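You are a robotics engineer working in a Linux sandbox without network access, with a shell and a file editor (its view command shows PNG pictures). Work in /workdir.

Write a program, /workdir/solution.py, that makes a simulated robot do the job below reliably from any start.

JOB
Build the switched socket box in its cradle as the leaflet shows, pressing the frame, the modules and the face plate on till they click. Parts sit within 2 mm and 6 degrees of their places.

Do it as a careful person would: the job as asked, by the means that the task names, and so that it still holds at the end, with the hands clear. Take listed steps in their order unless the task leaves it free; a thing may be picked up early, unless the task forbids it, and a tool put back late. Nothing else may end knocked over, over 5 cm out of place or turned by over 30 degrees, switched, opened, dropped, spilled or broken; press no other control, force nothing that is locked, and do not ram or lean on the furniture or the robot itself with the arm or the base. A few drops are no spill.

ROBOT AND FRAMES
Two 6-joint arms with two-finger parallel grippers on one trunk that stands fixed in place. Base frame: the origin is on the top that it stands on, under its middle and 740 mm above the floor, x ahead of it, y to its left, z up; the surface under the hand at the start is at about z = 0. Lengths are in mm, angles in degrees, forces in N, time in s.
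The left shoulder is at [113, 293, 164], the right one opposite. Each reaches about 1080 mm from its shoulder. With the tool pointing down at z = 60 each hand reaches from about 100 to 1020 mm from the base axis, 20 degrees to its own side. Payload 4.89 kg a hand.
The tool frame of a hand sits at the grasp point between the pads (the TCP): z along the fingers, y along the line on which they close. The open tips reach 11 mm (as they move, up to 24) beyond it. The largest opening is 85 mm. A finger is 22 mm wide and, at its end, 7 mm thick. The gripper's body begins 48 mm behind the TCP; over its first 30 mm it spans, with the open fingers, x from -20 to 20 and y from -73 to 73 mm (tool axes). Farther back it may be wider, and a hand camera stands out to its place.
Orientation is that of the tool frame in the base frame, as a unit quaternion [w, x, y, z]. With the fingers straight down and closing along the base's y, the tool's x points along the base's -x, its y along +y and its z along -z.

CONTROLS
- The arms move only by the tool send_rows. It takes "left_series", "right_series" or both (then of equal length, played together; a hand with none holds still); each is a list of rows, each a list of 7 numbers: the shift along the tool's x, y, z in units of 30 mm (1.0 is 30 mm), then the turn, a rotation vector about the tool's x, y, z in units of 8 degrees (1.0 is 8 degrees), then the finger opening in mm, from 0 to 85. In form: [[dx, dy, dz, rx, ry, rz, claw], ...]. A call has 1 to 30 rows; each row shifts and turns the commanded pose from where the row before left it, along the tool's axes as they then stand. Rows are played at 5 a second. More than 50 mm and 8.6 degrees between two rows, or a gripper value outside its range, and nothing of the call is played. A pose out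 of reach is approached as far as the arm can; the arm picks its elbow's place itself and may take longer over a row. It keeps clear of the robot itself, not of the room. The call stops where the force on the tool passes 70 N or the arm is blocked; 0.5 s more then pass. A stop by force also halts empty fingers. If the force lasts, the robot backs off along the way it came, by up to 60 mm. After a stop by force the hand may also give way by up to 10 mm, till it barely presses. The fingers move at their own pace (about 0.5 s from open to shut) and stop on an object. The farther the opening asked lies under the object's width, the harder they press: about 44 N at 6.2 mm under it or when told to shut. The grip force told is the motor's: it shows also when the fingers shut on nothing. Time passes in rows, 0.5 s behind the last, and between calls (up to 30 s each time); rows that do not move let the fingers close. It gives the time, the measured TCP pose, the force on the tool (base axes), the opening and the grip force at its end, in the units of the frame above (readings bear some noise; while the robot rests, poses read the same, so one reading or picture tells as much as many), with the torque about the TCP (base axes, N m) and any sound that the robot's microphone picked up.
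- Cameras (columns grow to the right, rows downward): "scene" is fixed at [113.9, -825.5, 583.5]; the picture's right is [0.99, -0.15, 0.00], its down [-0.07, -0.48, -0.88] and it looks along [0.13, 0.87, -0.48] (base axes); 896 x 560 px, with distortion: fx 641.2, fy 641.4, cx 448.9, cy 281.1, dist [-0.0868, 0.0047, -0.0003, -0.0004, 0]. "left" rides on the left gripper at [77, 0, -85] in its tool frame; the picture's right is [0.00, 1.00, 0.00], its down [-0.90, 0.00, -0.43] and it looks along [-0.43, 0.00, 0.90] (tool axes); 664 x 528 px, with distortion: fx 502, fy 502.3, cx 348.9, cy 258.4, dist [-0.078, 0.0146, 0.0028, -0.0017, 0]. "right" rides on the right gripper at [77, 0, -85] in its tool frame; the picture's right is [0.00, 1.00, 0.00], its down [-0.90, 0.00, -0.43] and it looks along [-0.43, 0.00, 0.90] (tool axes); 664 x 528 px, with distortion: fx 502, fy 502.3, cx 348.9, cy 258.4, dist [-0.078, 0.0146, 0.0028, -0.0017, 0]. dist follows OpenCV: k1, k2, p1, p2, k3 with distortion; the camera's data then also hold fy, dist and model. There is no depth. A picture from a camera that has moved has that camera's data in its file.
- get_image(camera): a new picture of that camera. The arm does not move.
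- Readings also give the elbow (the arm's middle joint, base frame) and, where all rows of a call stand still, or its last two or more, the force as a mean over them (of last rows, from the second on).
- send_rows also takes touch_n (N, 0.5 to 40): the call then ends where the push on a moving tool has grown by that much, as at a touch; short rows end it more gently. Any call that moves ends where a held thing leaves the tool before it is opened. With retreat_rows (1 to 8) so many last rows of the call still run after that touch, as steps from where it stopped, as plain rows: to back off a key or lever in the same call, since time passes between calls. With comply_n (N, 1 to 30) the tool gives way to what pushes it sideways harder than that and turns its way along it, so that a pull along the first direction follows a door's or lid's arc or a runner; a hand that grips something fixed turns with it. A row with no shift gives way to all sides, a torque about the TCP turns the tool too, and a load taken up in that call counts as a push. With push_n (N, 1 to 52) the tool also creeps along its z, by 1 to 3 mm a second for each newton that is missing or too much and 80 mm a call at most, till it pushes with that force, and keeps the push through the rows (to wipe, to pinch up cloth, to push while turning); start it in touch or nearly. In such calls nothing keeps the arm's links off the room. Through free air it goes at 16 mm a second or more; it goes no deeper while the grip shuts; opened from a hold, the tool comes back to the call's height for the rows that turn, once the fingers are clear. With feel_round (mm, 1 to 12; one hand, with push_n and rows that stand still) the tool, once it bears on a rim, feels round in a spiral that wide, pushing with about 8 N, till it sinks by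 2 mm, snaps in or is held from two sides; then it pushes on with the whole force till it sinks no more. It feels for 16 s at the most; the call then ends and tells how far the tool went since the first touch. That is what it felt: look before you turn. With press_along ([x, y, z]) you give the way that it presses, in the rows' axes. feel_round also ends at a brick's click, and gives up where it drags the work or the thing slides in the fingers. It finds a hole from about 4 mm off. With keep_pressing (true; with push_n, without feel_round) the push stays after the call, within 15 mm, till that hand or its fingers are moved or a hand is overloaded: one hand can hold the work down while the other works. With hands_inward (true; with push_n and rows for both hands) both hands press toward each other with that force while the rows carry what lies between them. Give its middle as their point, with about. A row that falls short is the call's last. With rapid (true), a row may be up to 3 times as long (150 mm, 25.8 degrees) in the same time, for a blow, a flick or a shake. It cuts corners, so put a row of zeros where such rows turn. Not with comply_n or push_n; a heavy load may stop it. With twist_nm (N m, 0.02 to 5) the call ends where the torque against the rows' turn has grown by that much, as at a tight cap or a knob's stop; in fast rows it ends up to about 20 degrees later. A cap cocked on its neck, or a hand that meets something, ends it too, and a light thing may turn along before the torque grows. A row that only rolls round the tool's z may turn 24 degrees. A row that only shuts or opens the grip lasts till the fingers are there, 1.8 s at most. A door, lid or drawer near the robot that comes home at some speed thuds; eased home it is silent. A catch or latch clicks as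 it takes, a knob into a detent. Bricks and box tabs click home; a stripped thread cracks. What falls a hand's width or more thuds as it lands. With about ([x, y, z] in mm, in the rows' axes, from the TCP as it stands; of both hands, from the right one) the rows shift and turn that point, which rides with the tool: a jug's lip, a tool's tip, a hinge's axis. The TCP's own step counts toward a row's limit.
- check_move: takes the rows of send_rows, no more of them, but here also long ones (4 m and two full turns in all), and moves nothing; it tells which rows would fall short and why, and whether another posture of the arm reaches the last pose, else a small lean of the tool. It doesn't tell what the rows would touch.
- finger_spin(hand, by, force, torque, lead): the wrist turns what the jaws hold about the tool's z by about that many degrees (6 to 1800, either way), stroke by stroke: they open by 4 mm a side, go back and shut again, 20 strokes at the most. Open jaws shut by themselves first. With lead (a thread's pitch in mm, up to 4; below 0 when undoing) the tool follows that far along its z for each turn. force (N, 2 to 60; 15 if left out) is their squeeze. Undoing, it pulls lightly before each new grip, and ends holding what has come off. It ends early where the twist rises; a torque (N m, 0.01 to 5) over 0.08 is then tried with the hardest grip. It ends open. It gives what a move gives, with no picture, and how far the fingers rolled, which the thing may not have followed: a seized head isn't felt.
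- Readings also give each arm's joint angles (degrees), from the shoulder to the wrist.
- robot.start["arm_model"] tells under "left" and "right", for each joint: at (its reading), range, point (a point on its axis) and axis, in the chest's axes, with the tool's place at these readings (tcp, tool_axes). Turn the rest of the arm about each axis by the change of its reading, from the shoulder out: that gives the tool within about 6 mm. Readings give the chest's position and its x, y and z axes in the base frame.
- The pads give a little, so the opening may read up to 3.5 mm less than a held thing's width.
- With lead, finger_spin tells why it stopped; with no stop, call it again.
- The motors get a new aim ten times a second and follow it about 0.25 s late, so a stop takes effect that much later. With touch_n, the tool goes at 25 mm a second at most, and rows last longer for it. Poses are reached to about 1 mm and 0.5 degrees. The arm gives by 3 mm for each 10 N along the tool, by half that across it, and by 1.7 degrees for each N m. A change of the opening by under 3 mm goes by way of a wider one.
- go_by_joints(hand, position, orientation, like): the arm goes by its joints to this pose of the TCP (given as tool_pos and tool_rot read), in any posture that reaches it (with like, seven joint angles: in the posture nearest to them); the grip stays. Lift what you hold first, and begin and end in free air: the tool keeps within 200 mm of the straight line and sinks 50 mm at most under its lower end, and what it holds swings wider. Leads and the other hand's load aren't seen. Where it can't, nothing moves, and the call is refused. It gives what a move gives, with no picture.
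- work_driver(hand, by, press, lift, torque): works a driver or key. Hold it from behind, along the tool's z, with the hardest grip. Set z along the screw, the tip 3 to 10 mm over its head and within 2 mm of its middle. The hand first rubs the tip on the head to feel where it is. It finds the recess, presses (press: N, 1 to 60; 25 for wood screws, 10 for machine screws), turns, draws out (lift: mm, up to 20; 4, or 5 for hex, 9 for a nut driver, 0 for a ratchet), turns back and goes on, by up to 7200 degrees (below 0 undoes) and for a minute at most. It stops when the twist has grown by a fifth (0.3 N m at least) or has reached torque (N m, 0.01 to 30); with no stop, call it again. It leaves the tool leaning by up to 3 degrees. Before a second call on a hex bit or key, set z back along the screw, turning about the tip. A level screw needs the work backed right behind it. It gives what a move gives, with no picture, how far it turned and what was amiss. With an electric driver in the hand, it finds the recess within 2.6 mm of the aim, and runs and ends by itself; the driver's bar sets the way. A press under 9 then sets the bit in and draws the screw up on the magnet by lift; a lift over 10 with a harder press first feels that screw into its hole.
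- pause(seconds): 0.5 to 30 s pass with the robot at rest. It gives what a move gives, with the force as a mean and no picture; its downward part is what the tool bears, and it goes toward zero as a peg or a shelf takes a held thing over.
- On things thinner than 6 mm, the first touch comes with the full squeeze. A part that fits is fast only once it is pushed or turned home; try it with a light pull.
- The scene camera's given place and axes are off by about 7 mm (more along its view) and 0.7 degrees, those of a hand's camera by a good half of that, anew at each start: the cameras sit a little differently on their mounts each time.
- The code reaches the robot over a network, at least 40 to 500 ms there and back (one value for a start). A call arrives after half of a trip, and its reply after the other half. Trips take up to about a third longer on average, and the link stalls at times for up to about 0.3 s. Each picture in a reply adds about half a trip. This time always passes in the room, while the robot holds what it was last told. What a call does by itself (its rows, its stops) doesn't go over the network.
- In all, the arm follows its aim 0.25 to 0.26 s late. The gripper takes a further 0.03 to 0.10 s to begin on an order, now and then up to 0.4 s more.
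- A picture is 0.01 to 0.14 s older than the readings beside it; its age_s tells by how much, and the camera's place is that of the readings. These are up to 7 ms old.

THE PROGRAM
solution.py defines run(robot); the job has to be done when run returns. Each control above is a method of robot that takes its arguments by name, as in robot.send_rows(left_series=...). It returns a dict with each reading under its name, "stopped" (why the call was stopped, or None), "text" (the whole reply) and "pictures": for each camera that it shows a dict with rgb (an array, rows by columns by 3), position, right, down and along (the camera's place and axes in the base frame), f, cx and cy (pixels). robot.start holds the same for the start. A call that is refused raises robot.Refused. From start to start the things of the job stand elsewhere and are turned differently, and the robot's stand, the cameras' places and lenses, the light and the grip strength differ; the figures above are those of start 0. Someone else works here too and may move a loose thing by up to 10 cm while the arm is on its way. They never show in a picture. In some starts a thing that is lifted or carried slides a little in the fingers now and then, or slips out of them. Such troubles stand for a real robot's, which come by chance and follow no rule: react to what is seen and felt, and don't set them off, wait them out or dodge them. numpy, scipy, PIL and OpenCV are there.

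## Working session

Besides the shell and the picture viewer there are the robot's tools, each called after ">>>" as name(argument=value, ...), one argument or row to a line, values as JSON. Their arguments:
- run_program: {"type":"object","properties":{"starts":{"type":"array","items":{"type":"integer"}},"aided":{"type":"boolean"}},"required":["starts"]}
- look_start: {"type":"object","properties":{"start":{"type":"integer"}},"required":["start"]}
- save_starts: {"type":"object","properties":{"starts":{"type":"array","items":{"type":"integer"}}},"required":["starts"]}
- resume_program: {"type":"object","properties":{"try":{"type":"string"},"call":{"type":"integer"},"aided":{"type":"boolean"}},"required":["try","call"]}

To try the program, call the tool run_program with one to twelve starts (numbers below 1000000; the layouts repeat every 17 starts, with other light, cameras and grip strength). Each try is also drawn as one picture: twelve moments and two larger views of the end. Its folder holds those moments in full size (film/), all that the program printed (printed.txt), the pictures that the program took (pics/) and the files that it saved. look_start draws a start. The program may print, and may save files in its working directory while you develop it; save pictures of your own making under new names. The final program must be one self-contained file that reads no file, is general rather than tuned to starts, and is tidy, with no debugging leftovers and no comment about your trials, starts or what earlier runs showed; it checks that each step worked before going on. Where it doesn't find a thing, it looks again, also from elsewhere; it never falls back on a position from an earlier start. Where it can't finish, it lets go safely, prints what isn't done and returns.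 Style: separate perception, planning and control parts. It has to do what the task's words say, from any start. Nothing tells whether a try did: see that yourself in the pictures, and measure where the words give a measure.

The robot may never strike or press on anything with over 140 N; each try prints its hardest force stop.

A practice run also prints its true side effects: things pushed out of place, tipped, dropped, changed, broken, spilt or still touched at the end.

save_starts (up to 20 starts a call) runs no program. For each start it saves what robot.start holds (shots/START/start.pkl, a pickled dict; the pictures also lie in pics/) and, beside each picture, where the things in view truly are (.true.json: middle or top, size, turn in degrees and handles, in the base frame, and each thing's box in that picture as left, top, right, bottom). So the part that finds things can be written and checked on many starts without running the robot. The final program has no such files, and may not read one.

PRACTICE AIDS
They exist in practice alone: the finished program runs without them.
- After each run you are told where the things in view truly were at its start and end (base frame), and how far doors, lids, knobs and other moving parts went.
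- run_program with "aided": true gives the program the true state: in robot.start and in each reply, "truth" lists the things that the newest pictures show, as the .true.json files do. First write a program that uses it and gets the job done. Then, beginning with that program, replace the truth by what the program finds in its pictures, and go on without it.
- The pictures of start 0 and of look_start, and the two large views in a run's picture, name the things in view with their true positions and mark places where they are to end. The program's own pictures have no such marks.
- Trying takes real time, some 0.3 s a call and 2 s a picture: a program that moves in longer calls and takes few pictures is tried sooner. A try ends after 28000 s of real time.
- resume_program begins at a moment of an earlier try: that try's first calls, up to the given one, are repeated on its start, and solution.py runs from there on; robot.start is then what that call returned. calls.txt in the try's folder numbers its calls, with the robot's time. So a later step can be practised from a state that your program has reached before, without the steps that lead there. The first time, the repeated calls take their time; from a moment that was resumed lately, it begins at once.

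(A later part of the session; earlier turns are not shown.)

```bash
cd /workdir/dev; cat src/35_grasp.py src/40_control.py
```

```text
# ======================================================================================
# Planning: grasps and places
# ======================================================================================

APPROACH = 26.0
RELEASE_GAP = 8.0


@dataclass
class Grasp:
    """A way to take hold of a part."""
    pose: np.ndarray            # the tool's pose in the part's frame
    width: float                # the part's width between the pads
    gape: float = 0.0           # the opening on the way to it
    flip: float = 0.0           # the turn about its own z with which the part is to go into its seat
    rest: np.ndarray = None     # or the way in which it is to be laid down


def load_spheres(hold):
    shape = hold.kind.shape
    points = apply(hold.pose, np.vstack([shape.sample(60)[0], box(*zip(shape.low, shape.high))]))
    return np.c_[points, np.full(len(points), 1.0)]


def can_work(space, tool, openings, room):
    """Whether the hand can come to a pose along its z and has this much room there at each of these openings."""
    for back in (0.0, 12.0, APPROACH, 45.0):
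        stage = tool @ shift(z=-back)
        if space.arm_room(stage) < (6.5 if back >= APPROACH else 3.0):
            return False
        if min(space.finger_room(stage, opening) for opening in openings) < room:
            return False
    return True


def with_gape(space, part, grasp):
    """The grasp with the widest opening that has room round a part, or None."""
    for extra in (14.0, 7.0):
        if can_work(space, part.pose @ grasp.pose, (grasp.width, grasp.width + extra), 0.7):
            return replace(grasp, gape=grasp.width + extra)
    return None


def joint_way(space, start, end):
    angles = [space.kinematics.joints(tool) for tool in (start, end)]
    return np.inf if angles[1] is None else 0.0 if angles[0] is None else float(np.abs(angles[1] - angles[0]).sum())


def fitting_grasps(space, part, step, seat, near):
    """Grasps by which a part can be picked up and put into a step's seat, the best first."""
    kind, space = part.kind, space.without(part)
    width, top = 2 * kind.grip_zone[:, 1].max(), kind.grip_zone[:, 2].max()
    outward = np.sign(LEAFLET_STEPS[step][1][0, 3])
    slides = [2.5 * outward] if kind in MODULES else [0.0, 0.3 * kind.shape.half[0], -0.3 * kind.shape.half[0]]
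    for slide, tilt in itertools.product(slides, (0.0, 10.0, -10.0)):
        options = []
        for hand_flip, flip in itertools.product((0.0, 180.0), repeat=2):
            rise = top - kind.grip_depth + 11.0 * np.sin(np.radians(abs(tilt)))
            in_seat = shift(slide, 0.0, rise) @ turn("y", tilt) @ turn("z", hand_flip) @ TOOL_DOWN @ shift(z=-tip_depth(width))
            grasp = Grasp(turn("z", flip) @ in_seat, width, flip=flip)
            pick, place = part.pose @ grasp.pose, seat @ in_seat
            cost = joint_way(space, near, pick) + joint_way(space, pick, place) + 200.0 * (outward * in_seat[0, 0] > 0.0)
            options.append((cost, place, grasp))
        for _, place, grasp in sorted(options, key=lambda option: option[0]):
            if can_work(space, place, (width, width + RELEASE_GAP), 0.0) and (grasp := with_gape(space, part, grasp)):
                yield grasp


def pressing_poses(space, step, seat, near):
    """The tool's poses with the finger tips on a step's part in its seat."""
    kind = LEAFLET_STEPS[step][0]
    top = shift(z=kind.grip_zone[:, 2].max())
    tools = [seat @ top @ turn("z", flip) @ TOOL_DOWN @ shift(z=-tip_depth(kind.press_opening)) for flip in (0.0, 180.0)]
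    return sorted((tool for tool in tools if space.arm_room(tool) > 3.0), key=lambda tool: joint_way(space, near, tool))


def next_rests(part, axis):
    """The ways to lay a part down after rolling it about one of its axes, each with how far it is from upright."""
    rests = [rest @ turn("z", flip) for rest in part.kind.rests for flip in (0.0, 180.0)]
    return [(angle_between(rest[:3, 2], UP), rest) for rest in rests
            if abs(rest[2, axis]) < 0.1 and angle_between(rest[2, :3], part.pose[2, :3]) < 125.0]


def grasps_across(part, axis, rest):
    """Grasps across one of a part's axes that keep the fingers off the surface as it lies now and as it is to lie, firmest first."""
    zone = part.kind.grip_zone
    low, high, direction = zone.min(axis=0), zone.max(axis=0), np.eye(3)[axis]
    width = high[axis] - low[axis]
    face = np.array(list(itertools.product(*[[0.0] if i == axis else np.arange(low[i] + 0.75, high[i], 1.5) for i in range(3)])))
    lying = shift(z=-apply(part.pose, part.kind.shape.corners)[:, 2].min()) @ part.pose
    downs = [unit(-placed[2, :3] * (1.0 - direction)) for placed in (lying, rest)]
    options = []
    for tilt, sign in itertools.product(np.arange(-20.0, 21.0, 5.0), (1.0, -1.0)):
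        along = twist(np.r_[0.0, 0.0, 0.0, tilt * direction])[:3, :3] @ unit(downs[0] + downs[1])
        axes = pose(np.array([np.cross(sign * direction, along), sign * direction, along]).T, (low + high) / 2)
        spots = apply(inverse(axes), face)
        slides = np.array([(x, 0.0, z) for x in np.arange(-14.0, 14.1, 1.0) for z in spots[:, 2].min() + np.arange(3.0, 22.0, 1.0)])
        areas = 2.25 * ((np.abs(spots[:, 0] - slides[:, :1]) < 11.0) & (spots[:, 2] < slides[:, 2:])).sum(axis=1)
        tips = np.c_[np.array([-11.0, 11.0]), np.zeros((2, 2))]
        for placed in (lying, rest):
            heights = apply(placed @ axes, slides[:, None] + tips)[..., 2].min(axis=1)
            areas[heights < 1.3] = 0.0
        best = np.argmax(areas - 0.5 * np.abs(slides[:, 0]))
        if areas[best] > 20.0:
            grasp = Grasp(axes @ shift(*slides[best]) @ shift(z=-tip_depth(width)), width, rest=rest)
            options.append((min(areas[best], 200.0) - abs(tilt), grasp))
    return [grasp for _, grasp in sorted(options, key=lambda option: -option[0])]


def free_spots(bench, kind, near):
    """Level places with room for a part and the fingers; first those close to the box, on the side of a point."""
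    cell, scene = 5.0, bench.full_scene()
    ground = np.dstack(np.meshgrid(np.arange(-190.0, 220.0, cell), np.arange(-340.0, 341.0, cell))) + bench.shell[:2, 3]
    levels = level_under(scene, ground.reshape(-1, 2)).reshape(ground.shape[:2]).astype(np.float32)
    reach = cv2.getStructuringElement(cv2.MORPH_ELLIPSE, (2 * int((np.hypot(*kind.shape.half[:2]) + 25.0) / cell) + 1,) * 2)
    highest = cv2.dilate(levels, reach, borderValue=100.0)
    free = (highest - cv2.erode(levels, reach) < 1.0) & (highest < BOARD_THICKNESS + 2.0)
    spots = np.dstack([ground, levels])[::6, ::6][free[::6, ::6]]
    return spots[np.argsort(np.linalg.norm(spots - (near + 2.0 * bench.shell[:3, 3]) / 3.0, axis=1))]


def resting_places(space, spots, hold, rest, tool):
    """Poses at free spots in which a part held like this can be laid down, the nearest first."""
    for spot in spots[:25]:
        places = [shift(*spot) @ turn("z", yaw) @ rest for yaw in range(0, 360, 20)]
        for place in sorted(places, key=lambda place: joint_way(space, tool, place @ inverse(hold.pose))):
            if can_work(space, shift(z=2.0) @ place @ inverse(hold.pose), (hold.width, hold.width + 2 * RELEASE_GAP), 0.5):
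                yield place


def rolling_grasps(space, bench, part):
    """Grasps by which a part can be moved to a free spot and, if it does not stand, be rolled nearer to upright."""
    space, spots = space.without(part), free_spots(bench, part.kind, part.middle)
    axes = [axis for axis in (1, 0) if abs(part.pose[2, axis]) < 0.6 and np.ptp(part.kind.grip_zone[:, axis]) < 70.0]
    options = [(round(tilt / 90.0), axis, rest) for axis in axes for tilt, rest in next_rests(part, axis) if tilt < part.tilt + 45.0]
    for _, axis, rest in sorted(options, key=lambda option: option[0]):
        for grasp in grasps_across(part, axis, rest):
            if grasp := with_gape(space, part, grasp):
                hold = Hold(part.kind, inverse(grasp.pose), grasp.width)
                if next(resting_places(space, spots, hold, rest, part.pose @ grasp.pose), None) is not None:
                    yield grasp


# ======================================================================================
# Control: one arm
# ======================================================================================

class Setback(Exception):
    """Something went wrong that may be tried again."""


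class Arm:
    """One arm: keeps track of its aim and its readings, moves it and takes its pictures."""

    def __init__(self, robot, side):
        self.robot, self.side = robot, side
        self.kinematics = Kinematics(robot.start["arm_model"][side], np.array(robot.start["chest position"]))
        self.snaps = 0
        self.read(robot.start)
        self.aim, self.claw = self.tool, 85.0
        self.mount, self.calibrated = inverse(self.tool) @ stated_pose(robot.start["pictures"][side]), False

    def read(self, reply):
        w, x, y, z = reply[self.side + "_tool_rot"]
        self.tool = pose(Rotation.from_quat((x, y, z, w)).as_matrix(), reply[self.side + "_tool_pos"])
        self.joints = np.delete(reply[self.side + "_joint angles"], 2)
        self.opening = reply[self.side + "_opening"]
        self.force = np.array(reply[self.side + "_contact_force"])
        self.stopped = reply["stopped"]
        self.snaps += any("snap" in line or "click" in line for line in reply["text"].splitlines() if line.startswith("heard"))

    def rows(self, path):
        steps = [untwist(inverse(start) @ end) for start, end in zip([self.aim] + path, path)]
        return [[*map(float, step[:3] / 30.0), *map(float, step[3:] / 8.0), float(self.claw)] for step in steps]

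    def follow(self, waypoints, step=45.0, rest=1, **options):
        """Moves through the waypoints and rests some rows; tells whether the last one was reached."""
        path = subdivide([self.aim, *waypoints], step, 8.0)
        path += [(path or [self.aim])[-1]] * rest
        for first in range(0, len(path), 30):
            stretch = path[first:first + 30]
            self.read(self.robot.send_rows(**{self.side + "_series": self.rows(stretch)}, **options))
            distance, angle = gap(self.tool, stretch[-1])
            if self.stopped or distance > 14.0 or angle > 4.0:
                nearest = min([self.aim] + subdivide([self.aim] + stretch, 0.5, 0.5), key=lambda aim: sum(gap(aim, self.tool)))
                self.aim = nearest if gap(nearest, self.tool)[0] < 4.0 else self.tool
                return False
            self.aim = stretch[-1]
        return True

    def go(self, goal, **options):
        """Moves straight to a pose by the way that the readings show to be left."""
        return self.follow([goal @ inverse(self.tool) @ self.aim], **options)

    def settle(self, goal, slack=0.55, **options):
        """Moves straight to a pose and corrects till the hand stands there; tells whether nothing stopped it."""
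        for _ in range(4):
            if np.all(np.abs(untwist(inverse(goal) @ self.tool)) < slack * np.array([1.0, 1.0, 1.4, 0.7, 0.7, 0.7])):
                break
            if not self.go(goal, **options):
                return False
        return True

    def lift(self, height, **options):
        return self.follow([shift(z=height) @ self.aim], **options)

    def can_follow(self, waypoints):
        """Asks the robot whether it can go through the waypoints."""
        path = subdivide([self.aim, *waypoints], 200.0, 30.0) or [self.aim]
        path = [path[i] for i in np.linspace(0, len(path) - 1, min(len(path), 30)).round().astype(int)]
        return "fall short" not in self.robot.check_move(**{self.side + "_series": self.rows(path)})["text"]

    def set_claw(self, opening):
        self.claw = float(np.clip(opening, 0.0, 85.0))
        self.follow([], rest=3)

    def look(self):
        return View(self.robot.get_image(camera=self.side)["pictures"][self.side], self.tool, self.mount, self.opening)
```

```bash
cd /workdir/dev; cat src/45_hands.py src/50_job.py
```

```text
# ======================================================================================
# Control: both hands and what they can do
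# ======================================================================================

PARKED = np.array([-120.0, -5.0, 90.0, 85.0, 90.0, -30.0])
ALONG_PADS = np.array([1.0, 0.0, 1.0, 0.0, 1.0, 0.0])
SQUEEZE = 12.0
HOVER = 22.0
GUARD = {"step": 5.0, "touch_n": 6.0}
NUDGES = [(0.0, 0.0), (0.0, 0.0), (0.0, 0.9), (0.0, -0.9), (0.9, 0.0), (-0.9, 0.0), (0.0, 1.7), (0.0, -1.7), (1.7, 0.0), (-1.7, 0.0)]


class Hands:
    """Both arms, of which one works while the other waits out of its way."""

    def __init__(self, robot):
        self.arm, self.other = Arm(robot, "left"), Arm(robot, "right")
        self.bench = Bench([arm.kinematics.foot for arm in (self.arm, self.other)])
        self.hold = None

    def space(self, arm=None):
        """The space of the working arm, or that of the other one once they have changed over."""
        arm = arm or self.arm
        idle, joints = (self.other, self.other.joints) if arm is self.arm else (self.arm, PARKED)
        tool, links = idle.kinematics.forward(joints)
        return Space(arm.kinematics, bench_blocks(self.bench), np.vstack([beads(TRUNK), links, hand_spheres(tool, 85.0)[::4]]))

    def outline(self, opening):
        """The fingers' opening and the load that a move has to leave room for."""
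        return (opening, None) if self.hold is None else (self.hold.width, load_spheres(self.hold))

    def travel(self, goal, opening=85.0):
        """Takes the hand to a pose through free air; tells whether there was a way."""
        arm = self.arm
        if gap(arm.aim, arm.tool)[0] > 2.5:
            arm.aim = arm.tool
        for path in itertools.islice(routes(self.space(), arm.aim, goal, *self.outline(opening)), 4):
            if arm.can_follow(path):
                if self.hold is None:
                    arm.claw = opening
                if not arm.follow(path, step=45.0 if self.hold is None else 30.0):
                    raise Setback("the hand was stopped on its way")
                return True
        return False

    def approach(self, goal, way, opening=85.0):
        """Takes the hand to a pose in close quarters, the last stretch gently along a direction; tells whether there was a way."""
        space = self.space()
        stages = (shift(*(-back * way)) @ goal for back in np.arange(0.0, 90.0, 8.0))
        entry = next((stage for stage in stages if space.allows(stage, *self.outline(opening), margin=9.0)), None)
        if entry is None or not self.travel(entry, opening):
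            return False
        if not (self.arm.settle(entry, 3.0) and self.arm.settle(goal, 2.0, **GUARD)):
            raise Setback("the hand met something on its way in")
        return True

    def rise(self):
        """Lifts the hand out of close quarters."""
        arm, space = self.arm, self.space()
        heights = np.arange(0.0, 100.0, 8.0)
        clear = (height for height in heights if space.allows(shift(z=height) @ arm.tool, *self.outline(85.0), margin=12.0))
        height = next(clear, 60.0)
        if height and not arm.lift(height, step=10.0) and self.hold is not None:
            raise Setback("the part did not come along")

    def draw_in(self):
        """Takes both hands up and back from wherever they start, and parks one."""
        for arm in (self.arm, self.other):
            raised = shift(z=max(390.0 - arm.aim[2, 3], 0.0)) @ arm.aim
            arm.follow([raised, drawn_in(arm.kinematics, raised)])
        self.change_over()

    def change_over(self):
        """Parks the working arm and takes the other."""
        if not self.travel(self.arm.kinematics.forward(PARKED)[0]):
            raise Setback("the arm found no way to its parking place")
        self.arm, self.other = self.other, self.arm

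    def look_at(self, target, distance, leans, yaws=range(0, 360, 15)):
        """A view of a point from a distance, or None if the hand has no place for it."""
        tools = viewpoints(self.space(), self.bench.scene(), target, distance, leans, self.arm.mount, self.arm.tool, yaws)
        return self.arm.look() if any(map(self.travel, itertools.islice(tools, 5))) else None

    def look_around(self, target, distance):
        """Up to two views of a point from different sides."""
        first = self.look_at(target, distance, (30.0, 15.0, 45.0))
        if first is None:
            return []
        yaw = heading(first.pose[:3, 2])
        second = (self.look_at(target, distance, (40.0, 25.0), yaw + np.array([-110.0, -90.0, -70.0, 70.0, 90.0, 110.0]))
                  or self.look_at(target, distance + 30.0, (45.0, 5.0), yaw + np.array([-45.0, -20.0, 0.0, 20.0, 45.0])))
        return [first] if second is None else [first, second]

    def grips(self):
        return self.hold is not None and abs(self.arm.opening - self.hold.width) < 3.6

    def watch_hold(self):
        """Measures how the part sits in the fingers now, and gives the view."""
        if not self.grips():
            raise Setback(f"the {self.hold.kind.name} is no longer in the fingers")
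        view = self.arm.look()
        self.bench.track_hold(view, self.hold)
        return view

    def pick(self, part, grasp):
        """Picks a part up; tells whether there was a way to it."""
        arm, goal = self.arm, part.pose @ grasp.pose
        if not self.approach(goal @ shift(z=-APPROACH), goal[:3, 2], grasp.gape):
            return False
        part.inspected = False
        if not self.bench.track_part(arm.look(), part):
            raise Setback(f"the {part.kind.name} no longer lies where it was seen")
        goal = part.pose @ grasp.pose
        if not (arm.settle(goal @ shift(z=-APPROACH), 1.2, **GUARD) and arm.settle(goal, 0.7, **GUARD)):
            raise Setback(f"the fingers met something at the {part.kind.name}")
        miss = twist(untwist(inverse(arm.tool) @ goal) * ALONG_PADS)
        arm.set_claw(grasp.width - SQUEEZE)
        if abs(arm.opening - grasp.width) > 3.0:
            arm.set_claw(grasp.gape)
            raise Setback(f"the fingers did not close on the {part.kind.name}")
        self.hold = Hold(part.kind, miss @ inverse(grasp.pose) @ turn("z", grasp.flip), grasp.width)
        self.bench.forget(part)
        self.rise()
        self.watch_hold()
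        return True

    def let_go(self, clearance):
        """Opens the fingers by a clearance and lifts them away."""
        self.arm.set_claw(self.hold.width + clearance)
        self.hold = None
        self.rise()

    def lay_down(self, rest):
        """Lays the held part on a free spot in one of its ways of lying."""
        arm, hold = self.arm, self.hold
        spots = free_spots(self.bench, hold.kind, (arm.tool @ hold.pose)[:3, 3])
        for place in itertools.islice(resting_places(self.space(), spots, hold, rest, arm.tool), 12):
            if self.approach(shift(z=12.0) @ place @ inverse(hold.pose), -UP):
                self.watch_hold()
                arm.settle(shift(z=5.0) @ place @ inverse(hold.pose), 1.5, **GUARD)
                arm.lift(-12.0, step=1.5, touch_n=3.0)
                self.bench.note(Sighting(hold.kind, place, 0.5, 0.5, 1.0, 0.0))
                return self.let_go(2 * RELEASE_GAP)
        raise Setback(f"there is no place to lay the {hold.kind.name}")

    def over_seat(self, step, height, nudge=(0.0, 0.0)):
        """The tool's pose with the held part at a height over a step's seat."""
        return self.bench.seat(step) @ shift(*nudge, height) @ inverse(self.hold.pose)

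    def line_up(self, step, height, nudge):
        """Brings the held part to a height over its seat and corrects by sight till it stands there."""
        arm = self.arm
        for _ in range(3):
            free = arm.settle(self.over_seat(step, height, nudge), 1.0, **GUARD)
            if not free:
                arm.lift(4.0)
            view = self.watch_hold()
            self.bench.track_shell(view, [(self.hold.kind.shape, view.tool @ self.hold.pose)])
            if free and gap(self.over_seat(step, height, nudge), arm.tool)[0] < 2.0:
                break
        if not arm.settle(self.over_seat(step, height, nudge), **GUARD):
            raise Setback(f"something is in the way of the {self.hold.kind.name}")

    def insert(self, step):
        """Puts the held part into a step's seat and presses it on; tells whether it clicked."""
        arm, kind = self.arm, self.hold.kind
        if not self.approach(self.over_seat(step, kind.lead_in + HOVER), -UP):
            raise Setback(f"there is no way to the box with the {kind.name}")
        self.watch_hold()
        for nudge in NUDGES:
            self.line_up(step, kind.lead_in + 3.5, nudge)
            snaps = arm.snaps
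            arm.lift(-kind.lead_in - 8.0, step=2.0, touch_n=5.0)
            if arm.snaps > snaps or arm.tool[2, 3] - self.over_seat(step, 0.0)[2, 3] < kind.entered:
                break
            arm.go(self.over_seat(step, kind.lead_in + 3.5), step=4.0)
        else:
            raise Setback(f"the {kind.name} does not go into its place")
        if kind.snaps and self.grips():
            arm.go(self.over_seat(step, -7.0), step=1.5, touch_n=16.0)
        self.let_go(RELEASE_GAP)
        return arm.snaps > snaps

    def press(self, step):
        """Presses a part that lies in its place home with the finger tips; tells whether it clicked or went all the way."""
        arm, kind, snaps = self.arm, LEAFLET_STEPS[step][0], self.arm.snaps
        for goal in pressing_poses(self.space(), step, self.bench.seat(step), arm.tool):
            if self.approach(shift(z=kind.lead_in + 6.0) @ goal, -UP, kind.press_opening):
                arm.settle(shift(z=kind.lead_in + 6.0) @ goal, 0.8, **GUARD)
                touched = not arm.go(shift(z=-12.0) @ goal, step=1.5, touch_n=26.0 if kind.snaps else 8.0)
                home = arm.snaps > snaps or touched and abs(arm.tool[2, 3] - goal[2, 3]) < 1.2
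                arm.lift(25.0, step=10.0)
                self.rise()
                return home
        raise Setback(f"there is no way to press on the {kind.name}")

    def come_free(self):
        """Gets the hand empty and into free air, whatever went before."""
        if self.hold is not None and not self.grips():
            self.bench.hints.append(apply(self.arm.tool @ self.hold.pose, self.hold.kind.shape.middle) * (1.0, 1.0, 0.0))
            self.hold = None
        self.rise()
        if self.hold is not None:
            placed = self.arm.tool @ self.hold.pose
            rests = [rest @ turn("z", flip) for rest in self.hold.kind.rests for flip in (0.0, 180.0)]
            self.lay_down(min(rests, key=lambda rest: angle_between(rest[2, :3], placed[2, :3])))

    def withdraw(self):
        """Sets down what may still be held, right where it is, and takes the hand away from the work."""
        if self.grips():
            self.arm.lift(-self.arm.tool[2, 3], step=5.0, touch_n=3.0)
            self.let_go(RELEASE_GAP)
        self.hold = None
        self.rise()
        if not self.travel(drawn_in(self.arm.kinematics, shift(z=300.0 - self.arm.aim[2, 3]) @ self.arm.aim)):
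            self.arm.lift(max(200.0 - self.arm.aim[2, 3], 0.0))


# ======================================================================================
# The job
# ======================================================================================

CLOSE = 190.0
OVERVIEW = [((x, y, 0.0), 430.0) for x, ys in ((370.0, (0.0, 280.0)), (140.0, (280.0, 0.0, -280.0)), (370.0, (-280.0,))) for y in ys]
COMBING = [((x, side * y, 0.0), 310.0) for x, side in ((440.0, 1.0), (250.0, -1.0), (60.0, 1.0)) for y in np.arange(-450.0, 451.0, 180.0)]
CALIBRATION_VIEWS = [(0.0, 25.0), (0.0, 0.0), (75.0, 25.0), (75.0, 45.0), (-75.0, 25.0), (-75.0, 45.0)]
SETBACKS_PER_STEP = 10


class Job:
    """Works through the leaflet's steps. After a setback it takes the work up again where it stands."""

    def __init__(self, robot):
        self.hands = Hands(robot)
        self.bench = self.hands.bench
        self.started = False
        self.begun = set()

    def next_step(self):
        return next((step for step in range(len(LEAFLET_STEPS)) if step not in self.bench.done), None)

    def proceed(self):
        if not self.started:
            self.hands.draw_in()
            self.started = True
        self.hands.come_free()
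        if self.bench.shell is None:
            self.get_bearings()
        self.calibrate_once()
        while (step := self.next_step()) is not None:
            if step in self.begun:
                self.secure(step)
            elif LEAFLET_STEPS[step][0] is not FRAME or self.inner_parts_in_place(step):
                self.fetch(step)
                self.begun.add(step)
                if self.hands.insert(step):
                    self.bench.done.add(step)

    def seek(self, find, spots):
        """Looks at one spot after the other till a view shows what is sought."""
        for target, distance in spots:
            view = self.hands.look_at(target, distance, (10.0, 25.0), (0.0,)) or self.hands.look_at(target, distance, (10.0, 25.0, 40.0))
            if view is not None and (found := find(view)) is not None:
                return found
        return None

    def get_bearings(self):
        """Finds the leaflet, the shell and the loose parts."""
        bench = self.bench
        bench.leaflet = self.seek(find_leaflet, [((440.0, y, 0.0), 480.0) for y in (0.0, 180.0, -180.0)])
        shell = self.seek(find_shell, [((280.0, 0.0, 0.0), 380.0)] + OVERVIEW)
        if shell is None:
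            raise Setback("the back shell is not to be seen")
        views = self.calibrate([shell, shell @ turn("z", 180.0)])
        bench.board = board_under(views, bench.shell)
        self.seek(bench.take_in, OVERVIEW)

    def calibrate(self, candidates):
        """Finds the shell's exact pose and the working camera's place on its mount from views all round it."""
        arm, bench = self.hands.arm, self.bench
        target = apply(candidates[0], SHELL.shape.middle)
        views = [self.hands.look_at(target, 205.0, (lean,), (yaw, yaw - 15.0, yaw + 15.0)) for yaw, lean in CALIBRATION_VIEWS]
        views = [view for view in views if view is not None]
        surveyed = survey_box(views, bench.box, candidates, bench.surroundings(), arm.mount)
        if surveyed is None:
            raise Setback("the back shell could not be measured")
        (arm.mount, bench.shell), arm.calibrated = surveyed, True
        return views

    def calibrate_once(self):
        if not self.hands.arm.calibrated:
            self.calibrate([self.bench.shell])

    def change_over(self):
        self.hands.change_over()
        self.calibrate_once()

    def inspect(self, part):
        """Takes a close look at a part, with the other hand if need be."""
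        distance = CLOSE + 0.5 * part.kind.shape.half[0]
        views = self.hands.look_around(part.middle, distance)
        if not views:
            self.change_over()
            views = self.hands.look_around(part.middle, distance) or self.hands.look_around(part.middle, distance + 100.0)
        self.bench.examine(views, part)

    def locate(self, kind):
        """A part of a kind, or a lying module that may be one, as it is seen from close by."""
        bench = self.bench
        for _ in range(10):
            spots = [(hint, 300.0) for hint in reversed(bench.hints)] + OVERVIEW + COMBING
            part = bench.likeliest(kind) or self.seek(lambda view: bench.take_in(view) or bench.likeliest(kind), spots)
            if part is None:
                self.change_over()
                break
            if part.inspected:
                bench.hints.clear()
                return part
            self.inspect(part)
        raise Setback(f"no {kind.name} is to be found")

    def fetch(self, step):
        """Gets a step's part into a hand, after turning it upright or moving it to a free spot if it has to be."""
        hands, kind = self.hands, LEAFLET_STEPS[step][0]
        for _ in range(5):
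            part = self.locate(kind)
            if part.kind is kind and part.tilt < 42.0:
                if self.pick(part, lambda arm: fitting_grasps(hands.space(arm), part, step, self.bench.seat(step), arm.tool)):
                    return
            grasp = self.pick(part, lambda arm: rolling_grasps(hands.space(arm), self.bench, part))
            if grasp is None:
                part.inspected = False
                part.failures += 1
                raise Setback(f"there is no way to take hold of the {part.kind.name}")
            hands.lay_down(grasp.rest)
        raise Setback(f"the {kind.name} does not come to stand upright")

    def pick(self, part, grasps_of):
        """Picks a part up by the first grasp that either hand can get to; gives that grasp, or None."""
        for arm in (self.hands.arm, self.hands.other):
            for grasp in itertools.islice(grasps_of(arm), 6):
                if arm is not self.hands.arm:
                    self.change_over()
                if self.hands.pick(part, grasp):
                    return grasp
        return None

    def box_views(self, step):
        views = self.hands.look_around(apply(self.bench.seat(step), LEAFLET_STEPS[step][0].shape.middle), CLOSE)
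        if not views:
            raise Setback("there is no place from which to look at the box")
        self.bench.track_shell(views[-1])
        return views

    def secure(self, step):
        """Looks whether a step's part lies in its place and presses it home if it is not yet."""
        bench, kind = self.bench, LEAFLET_STEPS[step][0]
        views = self.box_views(step)
        state = bench.state_of(views, step)
        if state == ENTERED or state == SEATED and kind.snaps:
            home = self.hands.press(step)
            views = self.box_views(step)
            state = SEATED if home and kind.snaps else bench.state_of(views, step)
            if state == SEATED and kind.snaps and not home:
                raise Setback(f"the {kind.name} has not clicked")
        if state == SEATED:
            bench.done.add(step)
            return
        self.begun.discard(step)
        for view in views:
            bench.take_in(view)
        raise Setback(f"the {kind.name} is not in its place")

    def inner_parts_in_place(self, step):
        """Checks the parts that the frame is to cover; those that have come out of place count as not done."""
        views = self.box_views(step)
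        self.bench.done -= {earlier for earlier in range(step) if self.bench.state_of(views, earlier) != SEATED}
        return self.next_step() == step


def run(robot):
    job, setbacks = Job(robot), [0] * len(LEAFLET_STEPS)
    while (step := job.next_step()) is not None and setbacks[step] < SETBACKS_PER_STEP:
        try:
            job.proceed()
        except (Setback, robot.Refused) as setback:
            print(f"Setback: {setback}.")
            setbacks[job.next_step() or 0] += 1
    try:
        job.hands.withdraw()
    except (Setback, robot.Refused) as setback:
        print(f"The hand is not clear: {setback}.")
    missing = [kind.name for step, (kind, _) in enumerate(LEAFLET_STEPS) if step not in job.bench.done]
    print("Not fitted: " + ", ".join(missing) + "." if missing else "The socket box is built.")
```

```bash
cd /workdir/dev; cat debug.py build.py sub.py fake.py rv.py L; ls; ls /workdir /workdir/runs
```

```text
# ---- development logging
import pickle, time, traceback, copy
_S = dict(clock=0.0, calls=0, depth=0, truth=[], views=[], t0=time.time(), fits=[], meas=[])
_NAME = {'green terminal block': TERMINAL, 'black cord entry': ENTRY, 'grey mounting frame': FRAME, 'red switch module': SWITCH, 'outlet module': OUTLET, 'face plate': PLATE}
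def _log(*a):
    np.set_printoptions(precision=1, suppress=True, linewidth=200)
    with open('log.txt', 'a') as f: print('%4d %5.0f' % (_S['calls'], _S['clock']), ' ' * _S['depth'], *a, file=f)
def _fmt(x):
    if isinstance(x, Sighting): return '<%s %s t%.0f c%.2f e%.2f s%.1f%s>' % (x.kind.name, x.middle.round(), x.tilt, x.colours, x.edges, x.share, ' I' * x.inspected)
    if isinstance(x, Kind): return x.name
    if isinstance(x, Grasp): return 'G(w%.0f g%.0f %s%s)' % (x.width, x.gape, x.pose[:3, 3].round(), '' if x.rest is None else ' rest%s' % x.rest[2, :3].round())
    if isinstance(x, View): return 'V%d' % x.number
    if isinstance(x, np.ndarray) and x.shape == (4, 4): return 'P%s z%s h%.1f' % (x[:3, 3].round(1), x[:3, 2].round(1), heading(x[:3, 0]))
    if isinstance(x, (list, tuple)): return '[' + ' '.join(map(_fmt, x[:7])) + ']'
    if isinstance(x, (float, np.floating)): return '%.1f' % x
    return str(x)[:60] if not callable(x) else ''
def _true(kind, middle):
    ts = [t for t in _S['truth'] if t['name'] in _NAME]
    if not ts: return ''
    t = min(ts, key=lambda t: np.linalg.norm(middle - t['centre']))
    return 'TRUE %s err%s yaw%.0f tilt%.0f' % ('' if _NAME[t['name']] is kind else t['name'] + '!!', (middle - t['centre']).round(1), t['yaw'], t['tilt'])
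class _Robot:
    def __init__(self, robot): self.r, self.start, self.Refused = robot, robot.start, robot.Refused
    def __getattr__(self, name):
        def call(**k):
            _S['calls'] += 1
            o = getattr(self.r, name)(**k)
            _S['clock'] = o.get('clock', _S['clock'])
            if name == 'get_image' and 'truth' in o: _S['truth'] = o['truth']
            heard = [l for l in o['text'].splitlines() if l.startswith('heard')]
            if name == 'send_rows' and (o['stopped'] or heard):
                side = 'left' if 'left_series' in k else 'right'
                _log('   !', str(o['stopped'])[:90], heard, o[side + '_tool_pos'], o[side + '_contact_force'], o[side + '_opening'])
            if name == 'check_move' and 'fall short' in o['text']: _log('   check:', o['text'][:200].replace('\n', ' '))
            return o
        return call
def _wrap(cls, name, after=None, quiet=False):
    f = getattr(cls, name)
    def g(self, *a, **k):
        if not quiet: _log(name, *map(_fmt, a))
        _S['depth'] += 1; _S['fits'].clear(); _S['meas'].clear()
        try: r = f(self, *a, **k)
        finally: _S['depth'] -= 1
        if after: after(self, r, *a)
        return r
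    setattr(cls, name, g)
_look = Arm.look
def _look2(self):
    v = _look(self); v.number = _S['calls']; b = _S['job'].bench; h = _S['job'].hands.hold
    with open('views.pkl', 'ab') as f:
        pickle.dump(dict(n=v.number, side=self.side, tool=self.tool, mount=self.mount, opening=self.opening, truth=_S['truth'], focal=v.focal, centre=v.centre, dist=v.distortion,
                         shell=b.shell, board=b.board, leaflet=b.leaflet, done=set(b.done), loose=[(p.kind.name, p.pose, p.colours, p.edges, p.share, p.distance, p.inspected) for p in b.loose],
                         hold=h and (h.kind.name, h.pose, h.width, h.seen)), f)
    return v
Arm.look = _look2
_fit, _meas = fit_edges, measure
def fit_edges(*a):
    r = _fit(*a); _S['fits'].append(r[1]); return r
def measure(*a):
    r = _meas(*a); _S['meas'].append(r); return r
def _hold_after(b, r, view, hold):
    placed = view.tool @ hold.pose; was = _S.get('hold'); _S['hold'] = hold.pose
    _log('  hold', _fmt(view), 'q%.2f/%.2f' % (_S['fits'][0], max(_S['fits'][1:])), 'in tool', apply(hold.pose, hold.kind.shape.middle), 'pitch%.1f' % np.degrees(np.arcsin(hold.pose[0, 2])),
         'h%.1f' % heading(placed[:3, 0]), _true(hold.kind, apply(placed, hold.kind.shape.middle)))
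_wrap(Bench, 'track_hold', _hold_after, True)
_wrap(Bench, 'track_shell', lambda b, r, view, *a: _log('  shell', _fmt(view), 'q%.2f' % _S['fits'][0], _fmt(b.shell)), True)
_wrap(Bench, 'track_part', lambda b, r, view, part: _log('  part', _fmt(view), r, _fmt(_S['meas'][-1]), 'h%.1f' % heading(part.pose[:3, 0]), _true(part.kind, part.middle)), True)
_wrap(Bench, 'state_of', lambda b, r, views, step: _log('  state', step, _fmt(views), ['SEATED', 'ENTERED', 'ASTRAY'][r], *[_fmt(s) for s in _S['meas'][:1] + [max(_S['meas'], key=lambda s: s.merit)]], untwist(inverse(b.seat(step)) @ _S['meas'][0].pose)), True)
_wrap(Bench, 'examine', lambda b, r, views, part: _log('  examined', _fmt(views), *[_fmt(p) + 'h%.1f ' % heading(p.pose[:3, 0]) + _true(p.kind, p.middle) for p in b.loose if np.linalg.norm(p.middle - part.middle) < 40]), True)
_wrap(Job, 'get_bearings', lambda j, r: (_log('  leaflet', _fmt(j.bench.leaflet), 'board', _fmt(j.bench.board)), [_log('   ', _fmt(p)) for p in j.bench.loose]))
_wrap(Job, 'calibrate', lambda j, r, c: _log('  cal', _fmt(r), _fmt(j.bench.shell), _fmt(j.hands.arm.mount), np.round(np.array(_S['fits'][-12:]) * 100)))
for _n in ('fetch', 'inspect', 'change_over', 'secure', 'inner_parts_in_place'): _wrap(Job, _n)
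_wrap(Job, 'seek', lambda j, r, *a: _log('  sought', _fmt(r)), True)
_wrap(Hands, 'pick', lambda h, r, *a: _log('  picked', r, h.arm.side, h.arm.opening))
_wrap(Hands, 'insert', lambda h, r, *a: _log('  inserted', r))
_wrap(Hands, 'press', lambda h, r, *a: _log('  pressed', r))
_wrap(Hands, 'line_up', lambda h, r, step, height, nudge: _log('  lined', nudge, untwist(inverse(h.bench.seat(step)) @ h.arm.tool @ h.hold.pose)), True)
_wrap(Hands, 'let_go')
_wrap(Hands, 'lay_down')
_wrap(Hands, 'withdraw')
_wrap(Hands, 'travel', lambda h, r, goal, *a: r or _log('  no way', _fmt(goal)), True)
_settle, _go = Arm.settle, Arm.go
def _settle2(self, goal, *a, **k):
    _S['trail'] = [untwist(inverse(goal) @ self.tool)]
    r = _settle(self, goal, *a, **k)
    with open('settle.txt', 'a') as f: print(_S['calls'], a, ' | '.join(' '.join('%.2f' % x for x in v) for v in _S.pop('trail')), file=f)
    return r
def _go2(self, goal, **k):
    r = _go(self, goal, **k); _S.get('trail', []).append(untwist(inverse(goal) @ self.tool)); return r
Arm.settle, Arm.go = _settle2, _go2
_init, _proceed, _run = Job.__init__, Job.proceed, run
def _init2(self, robot): _init(self, robot); _S['job'] = self
def _proceed2(self):
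    try: _proceed(self)
    except Exception as e:
        _log('SETBACK', repr(e)[:200]); raise
Job.__init__, Job.proceed = _init2, _proceed2
def run(robot):
    try: _run(_Robot(robot))
    except Exception:
        _log(traceback.format_exc()); print(traceback.format_exc()[-700:])
    _log('END cpu %.0f real %.0f' % (time.process_time(), time.time() - _S['t0']))
import glob,sys,os
d=os.path.dirname(os.path.abspath(__file__))
s=''.join(open(f).read() for f in sorted(glob.glob(d+'/src/*.py')))
if 'clean' not in sys.argv: s+=open(d+'/debug.py').read()
for a in sys.argv[1:]:
    if a.endswith('.py'): s+=open(d+'/'+a).read()
open(d+'/../solution.py','w').write(s); compile(s,'solution.py','exec'); print(len(s.splitlines()),'lines')
def sub(f,a,b):
    f='/workdir/dev/src/'+f if not f.startswith('/') else f
    import glob; f=glob.glob(f+'*')[0]
    s=open(f).read(); assert s.count(a)==1,(f,a,s.count(a)); open(f,'w').write(s.replace(a,b))
def between(f,a,b,new):
    import glob; f=glob.glob('/workdir/dev/src/'+f+'*')[0]
    s=open(f).read(); assert s.count(a)==1,(f,a,s.count(a)); i=s.index(a); j=s.index(b,i+len(a)) if b else len(s)
    open(f,'w').write(s[:i]+new+s[j:])
from rv import *
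import json
class Fake:
    """kinematics only"""
    class Refused(Exception): pass
    def __init__(s,start):
        s.start=pickle.load(open('/workdir/shots/%d/start.pkl'%start,'rb')); s.calls=0; s.rows=0
        s.state={k:v for k,v in s.start.items() if k!='pictures'}
        s.kin={k:Kinematics(s.start['arm_model'][k],np.array(s.start['chest position'])) for k in ('left','right')}
        s.tool={}
        for k in s.kin:
            w,x,y,z=s.start[k+'_tool_rot']; s.tool[k]=pose(Rotation.from_quat((x,y,z,w)).as_matrix(),s.start[k+'_tool_pos'])
    def send_rows(s,**kw):
        s.calls+=1
        for k in s.kin:
            for r in kw.get(k+'_series',[]):
                s.rows+=1
                s.tool[k]=s.tool[k]@twist(np.r_[np.array(r[:3])*30,np.array(r[3:6])*8]); s.state[k+'_opening']=r[6]
            x,y,z,w=Rotation.from_matrix(s.tool[k][:3,:3]).as_quat(); s.state[k+'_tool_rot']=[w,x,y,z]; s.state[k+'_tool_pos']=s.tool[k][:3,3]
            j=s.kin[k].joints(s.tool[k])
            if j is not None: s.state[k+'_joint angles']=np.insert(j,2,0)
        return dict(s.state,stopped=None,text='')
    def check_move(s,**kw): return dict(text='ok')
    def get_image(s,camera): return dict(pictures=s.start['pictures'])
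def truth(start):
    T={}
    for f in glob.glob('/workdir/shots/%d/pics/*.true.json'%start):
        d=json.load(open(f))
        for t in (d if isinstance(d,list) else d.get('things',d.get('truth'))):
            L=T.setdefault(t['name'],[])
            if not any(np.linalg.norm(np.subtract(u['centre'],t['centre']))<3 for u in L): L.append(t)
    return T
def setup(start):
    r=Fake(start); j=Job(r); T=truth(start); b=j.bench; j.hands.draw_in()
    c=T['socket back shell'][0]['centre'] if 'socket back shell' in T else np.round((np.array(T['grey mounting frame'][0]['centre'])-(25,190,0)-(230,-125,0))/50)*50+(185,-125,0); b.shell=b.board=shift(c[0],c[1],9)@turn('z',-90)
    t=T.get('socket leaflet',[dict(centre=np.array(c)+(330,0,0),yaw=-90)])[0]; b.leaflet=shift(*t['centre'][:2],0)@turn('z',t['yaw']+90)@shift(-97)
    b.loose=[Sighting(NAME[n],truepose(t),.9,.9,1,200,True) for n in NAME for t in T.get(n,[])]
    return r,j,T
def restore(run,n):
    R=loadrun(run); x=R[n]; start=int(run.split('start')[1])%17
    r=Fake(start); j=Job(r); h=j.hands
    if h.arm.side!=x['side']: h.arm,h.other=h.other,h.arm
    for a,t in ((h.arm,x['tool']),(h.other,h.other.kinematics.forward(PARKED)[0])):
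        r.tool[a.side]=t; a.read(r.send_rows()); a.aim=a.tool; a.mount=x['mount']; a.calibrated=True
    b=bench_of(x); j.bench.__dict__.update({k:getattr(b,k) for k in ('shell','board','leaflet','done','loose')})
    return r,j,R
from lib import *
import lib
def loadrun(run):
    d=glob.glob('/workdir/runs/%s*'%run)[0]
    f=open(d+'/views.pkl','rb'); L=[]
    while 1:
        try: L.append(pickle.load(f))
        except EOFError: break
    ps=sorted([p for p in glob.glob(d+'/pics/*.png') if not os.path.basename(p).startswith('000')], key=lambda p:int(os.path.basename(p).split('_')[0]))
    if len(ps)!=len(L): print('mismatch',len(ps),len(L))
    for x,p in zip(L,ps): x['file']=p
    return {x['n']:x for x in L}
def view(x):
    pic=dict(rgb=cv2.imread(x['file'])[...,::-1],f=x['focal'][0],fy=x['focal'][1],cx=x['centre'][0],cy=x['centre'][1],dist=x['dist'])
    return View(pic,x['tool'],x['mount'],x['opening'])
KIND={k.name:k for k in (TERMINAL,ENTRY,FRAME,SWITCH,OUTLET,PLATE)}
def bench_of(x):
    b=Bench([np.array([60.,420,164]),np.array([60.,-420,164])]); b.shell,b.board,b.leaflet,b.done=x['shell'],x['board'],x['leaflet'],set(x['done'])
    b.loose=[Sighting(KIND[l[0]],*l[1:]) for l in x['loose']]
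    return b
if __name__=='__main__':
    R=loadrun(sys.argv[1]); ims=[]
    for n in sys.argv[2:]:
        im=cv2.imread(R[int(n)]['file'])[...,::-1].copy(); cv2.putText(im,n,(5,20),0,.7,(255,255,0),2); ims.append(im)
    sheet(ims,W=664*min(len(ims),3 if len(ims)>4 else 2))
#!/bin/bash
# L run from to  (call numbers)
awk -v a=${2:-0} -v b=${3:-99999} '$1>=a && $1<=b' /workdir/runs/*$1/log.txt | sed 's/the force on the tool changed by as much as was asked; the *c*//; s/stopped in row/row/; s/ hand):/)/; s/  */ /g; s/terminal block/term/g; s/cord entry/entry/g; s/z\[-*0. -*0. -*1.\] //g; s/TRUE err/T/' | cut -c1-${W:-175}
L
base0.py
build.py
cal.pkl
cal0.npy
cal0.pkl
cal0.py
cal1.pkl
debug.py
dims.py
dims2.py
ev1.py
exp1.py
fake.py
geo0.py
lib.py
mont.py
pr1.py
probe.py
prof.py
rv.py
show1.py
show2.py
src
stub.py
sub.py
t1.py
t2.py
t3.py
t4.py
t5.py
tk.py
tk2.py
two.sh
v1.py
v10.py
v11.py
v12.py
v13.py
v14.py
v15.py
v2.py
v3.py
v4.py
v5.py
v6.py
v7.py
v8.py
v9.py
w1.py
w2.py
w3.py
x1.py
x2.py
/workdir:
dev
pics
runs
shots
solution.py
start0

/workdir/runs:
002_start0
003_start0
004_start5
005_start5
006_start5
007_start17
007_start27
008_start27
009_start18
009_start21
009_start23
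009_start26
009_start28
009_start29
009_start32
009_start33
009_start44
010_start5
011_start2
011_start5
012_start2
013_start102
013_start103
013_start104
013_start105
013_start106
013_start107
013_start108
013_start111
013_start112
013_start113
013_start117
013_start118
014_start113
015_start113
016_start10
016_start6
```

```bash
cd /workdir; cat dev/x1.py; cat dev/lib.py; cat dev/two.sh; head -50 dev/ev1.py
```

```text
def run(robot):
    np.set_printoptions(precision=1, suppress=True)
    class A(Arm):
        def __init__(s):
            s.robot, s.side, s.snaps = robot, 'right', 0
            s.read(robot.start); s.aim, s.claw = s.tool, 0.0
        def read(s, reply):
            s.reply = reply; Arm.read(s, reply)
    a = A(); T0 = a.tool; print(T0[:3, 3])
    def rep(tag):
        print('  ', tag, untwist(inverse(T0) @ a.tool)[3:], a.tool[:3, 3] - T0[:3, 3], a.force, a.opening, 't%.0f' % a.reply['clock'], str(a.stopped)[:150])
    for mode in ('feel', 'comply'):
      for dx, dy in ((0, 0), (0, 1), (1, 1), (0, -3), (-1.5, 0)):
        a.settle(shift(dx, dy, 0) @ T0, 0.4)
        print('==', mode, dx, dy, a.tool[:3, 3] - T0[:3, 3])
        a.lift(-12.0, step=2.0, touch_n=5.0); rep('touch')
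        if mode == 'feel':
            a.read(robot.send_rows(right_series=[[0, 0, 0, 0, 0, 0, 0.0]] * 5, push_n=10.0, feel_round=2.5)); rep('feel')
            if dx == dy == 0: print(a.reply['text'][:700])
        else:
            a.read(robot.send_rows(right_series=[[0, 0, 0, 0, 0, 0, 0.0]] * 15, push_n=12.0, comply_n=1.5)); rep('comply')
        a.aim = a.tool
        a.lift(T0[2, 3] - a.tool[2, 3], step=3.0); a.settle(T0)
        o = robot.get_image(camera='right'); print([(t['centre'], t['tilt']) for t in o['truth'] if 'shell' in t['name'] or 'entry' in t['name']])
import os; os.environ["OPENBLAS_NUM_THREADS"]="1"
import pickle,glob,time,sys,os
_d=os.path.dirname(os.path.abspath(__file__))
for _f in sorted(glob.glob(_d+'/src/*.py')): exec(compile(open(_f).read(),_f,'exec'))
np.set_printoptions(precision=2,suppress=True,linewidth=200)
CAMERA_IN_TOOL = pose(np.array([[0.0, 1.0, 0.0], [-0.903, 0.0, -0.4297], [-0.4297, 0.0, 0.903]]).T, (77.0, 0.0, -85.0))
def mkview(x,mount=CAMERA_IN_TOOL): return View(x['pic'],x['tool'],mount,x['opening'])
def draw(v,shape,P,scene=(),S=3,pad=12,im=None):
    c=Contour(v,shape,P,list(scene)); px=v.project(apply(P,c.points)); c.search(P,1.5)
    al=v.project(apply(P,shape.corners)); lo=np.maximum(al.min(0)-pad,0).astype(int); hi=np.minimum(al.max(0)+pad,v.size).astype(int)
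    im=cv2.resize(v.rgb[lo[1]:hi[1],lo[0]:hi[0]].clip(0,255).astype(np.uint8),None,fx=S,fy=S,interpolation=cv2.INTER_CUBIC)
    ms=c.misses(inverse(v.pose)@P)
    for p,w,m in zip(px,c.weights,ms): cv2.circle(im,tuple(int(round(q)) for q in ((p-lo+.5)*S-.5)),1,(255,255,0) if w>.3 and abs(m)<1 else (255,0,255),-1)
    return im
def sheet(ims,W=1700,f='/tmp/a.png'):
    rows=[[]]
    for im in ims:
        if sum(i.shape[1] for i in rows[-1])+im.shape[1]>W and rows[-1]: rows.append([])
        rows[-1].append(im[:,:W])
    out=np.zeros((sum(max(i.shape[0] for i in r) for r in rows),W,3),np.uint8); y=0
    for r in rows:
        x=0
        for i in r: out[y:y+i.shape[0],x:x+i.shape[1]]=i; x+=i.shape[1]
        y+=max(i.shape[0] for i in r)
    cv2.imwrite(f,out[...,::-1])
def ortho(v,M,z,ext,res,axes=(0,1,2)):
    xs=np.arange(ext[0],ext[1],1/res); ys=np.arange(ext[3],ext[2],-1/res)
    X,Y=np.meshgrid(xs,ys); P=np.zeros(X.shape+(3,)); P[...,axes[0]]=X;P[...,axes[1]]=Y;P[...,axes[2]]=z
    im=v.colours(v.project(apply(M,P))).clip(0,255).astype(np.uint8); big=10 if res>3 else 50
    for x in range(int(np.ceil(ext[0])),int(ext[1])):
        if res<=3 and x%10: continue
        c=int(round((x-ext[0])*res)); L=14 if x%big==0 else 9 if x%5==0 else 4
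        cv2.line(im,(c,0),(c,L),(255,255,0))
        if x%big==0 and c<im.shape[1]: cv2.putText(im,str(x),(c-8,28),0,.4,(255,255,0)); im[30::6,c]=(255,0,255)
    for y in range(int(np.ceil(ext[2])),int(ext[3])):
        if res<=3 and y%10: continue
        c=int(round((ext[3]-y)*res)); L=14 if y%big==0 else 9 if y%5==0 else 4
        cv2.line(im,(0,c),(L,c),(255,255,0))
        if y%big==0 and c<im.shape[0]: cv2.putText(im,str(y),(16,c+4),0,.4,(255,255,0)); im[c,40::6]=(255,0,255)
    return im
def datasets(): return sorted(glob.glob(_d+'/../runs/00[79]*/data.pkl'))+[_d+'/../runs/010_start5/data.pkl']
NAME={'green terminal block':TERMINAL,'black cord entry':ENTRY,'grey mounting frame':FRAME,'red switch module':SWITCH,'outlet module':OUTLET,'face plate':PLATE}
def truepose(t,dz=0):
    k=NAME[t['name']]; return shift(*t['centre'][:2],t['foot_top_z'][0]+dz)@turn('z',t['yaw']+90*(k is TERMINAL))
#!/bin/bash
python3 "$@" 0/2 > /tmp/o0 2>&1 & python3 "$@" 1/2 > /tmp/o1 2>&1; wait; cat /tmp/o0 /tmp/o1 | sort -k2
# replays the examinations of logged runs:  ev1.py RUNPREFIX [odd|false|all] [part k/n]
from rv import *
import re
def cases(prefix):
    for d in sorted(glob.glob('/workdir/runs/%s*'%prefix)):
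        run=os.path.basename(d); spot=None; seen=[]
        if not os.path.exists(d+'/views.pkl'): continue
        R=loadrun(run)
        for l in open(d+'/log.txt'):
            m=re.search(r'inspect <(.*?) \[(.*?)\]',l)
            if m: spot=np.array(m.group(2).split(),float)
            m=re.search(r'examined \[(V.*?)\]',l)
            if m:
                ns=[int(n[1:]) for n in m.group(1).split()]
                ts=[t for n in ns for t in R[n]['truth'] if t['name'] in NAME and np.linalg.norm(np.subtract(t['centre'],spot))<30]
                t=min(ts,key=lambda t:np.linalg.norm(np.subtract(t['centre'],spot)),default=None)
                if sum(np.linalg.norm(spot-s)<10 for s in seen)<2: yield run,[R[n] for n in ns],spot,t
                seen.append(spot)
if __name__=='__main__':
    mode=sys.argv[2]; k,n=map(int,sys.argv[3].split('/'))
    cs=[c for c in cases(sys.argv[1]) if mode=='all' or (c[3] is None)==(mode=='false') and (mode=='false' or (c[3]['tilt']>10)==(mode=='odd'))]
    for run,xs,spot,t in cs[k::n]:
        b=bench_of(xs[-1]); b.loose=[p for p in b.loose if np.linalg.norm(p.middle-spot)>25 and p.edges>.45]
        vs=[view(x) for x in xs]
        s=scrutinise([Evidence(v,b.full_scene()) for v in vs],spot,b.kinds_left())
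        bad=s is not None and s.edges>CLEAR_EDGES and s.colours>.1 if t is None else s is None or s.kind is not NAME[t['name']] or abs(s.tilt-t['tilt'])>8 or np.linalg.norm(s.middle-t['centre'])>2.5 or s.edges<CLEAR_EDGES
        print('BAD' if bad else 'ok ',run,[x['n'] for x in xs],spot,t and (t['name'][-8:],t['tilt']),s and '%s t%.0f c%.2f e%.2f'%(s.kind.name,s.tilt,s.colours,s.edges),'' if not(t and s) else (s.middle-t['centre']).round(1),flush=True)
```

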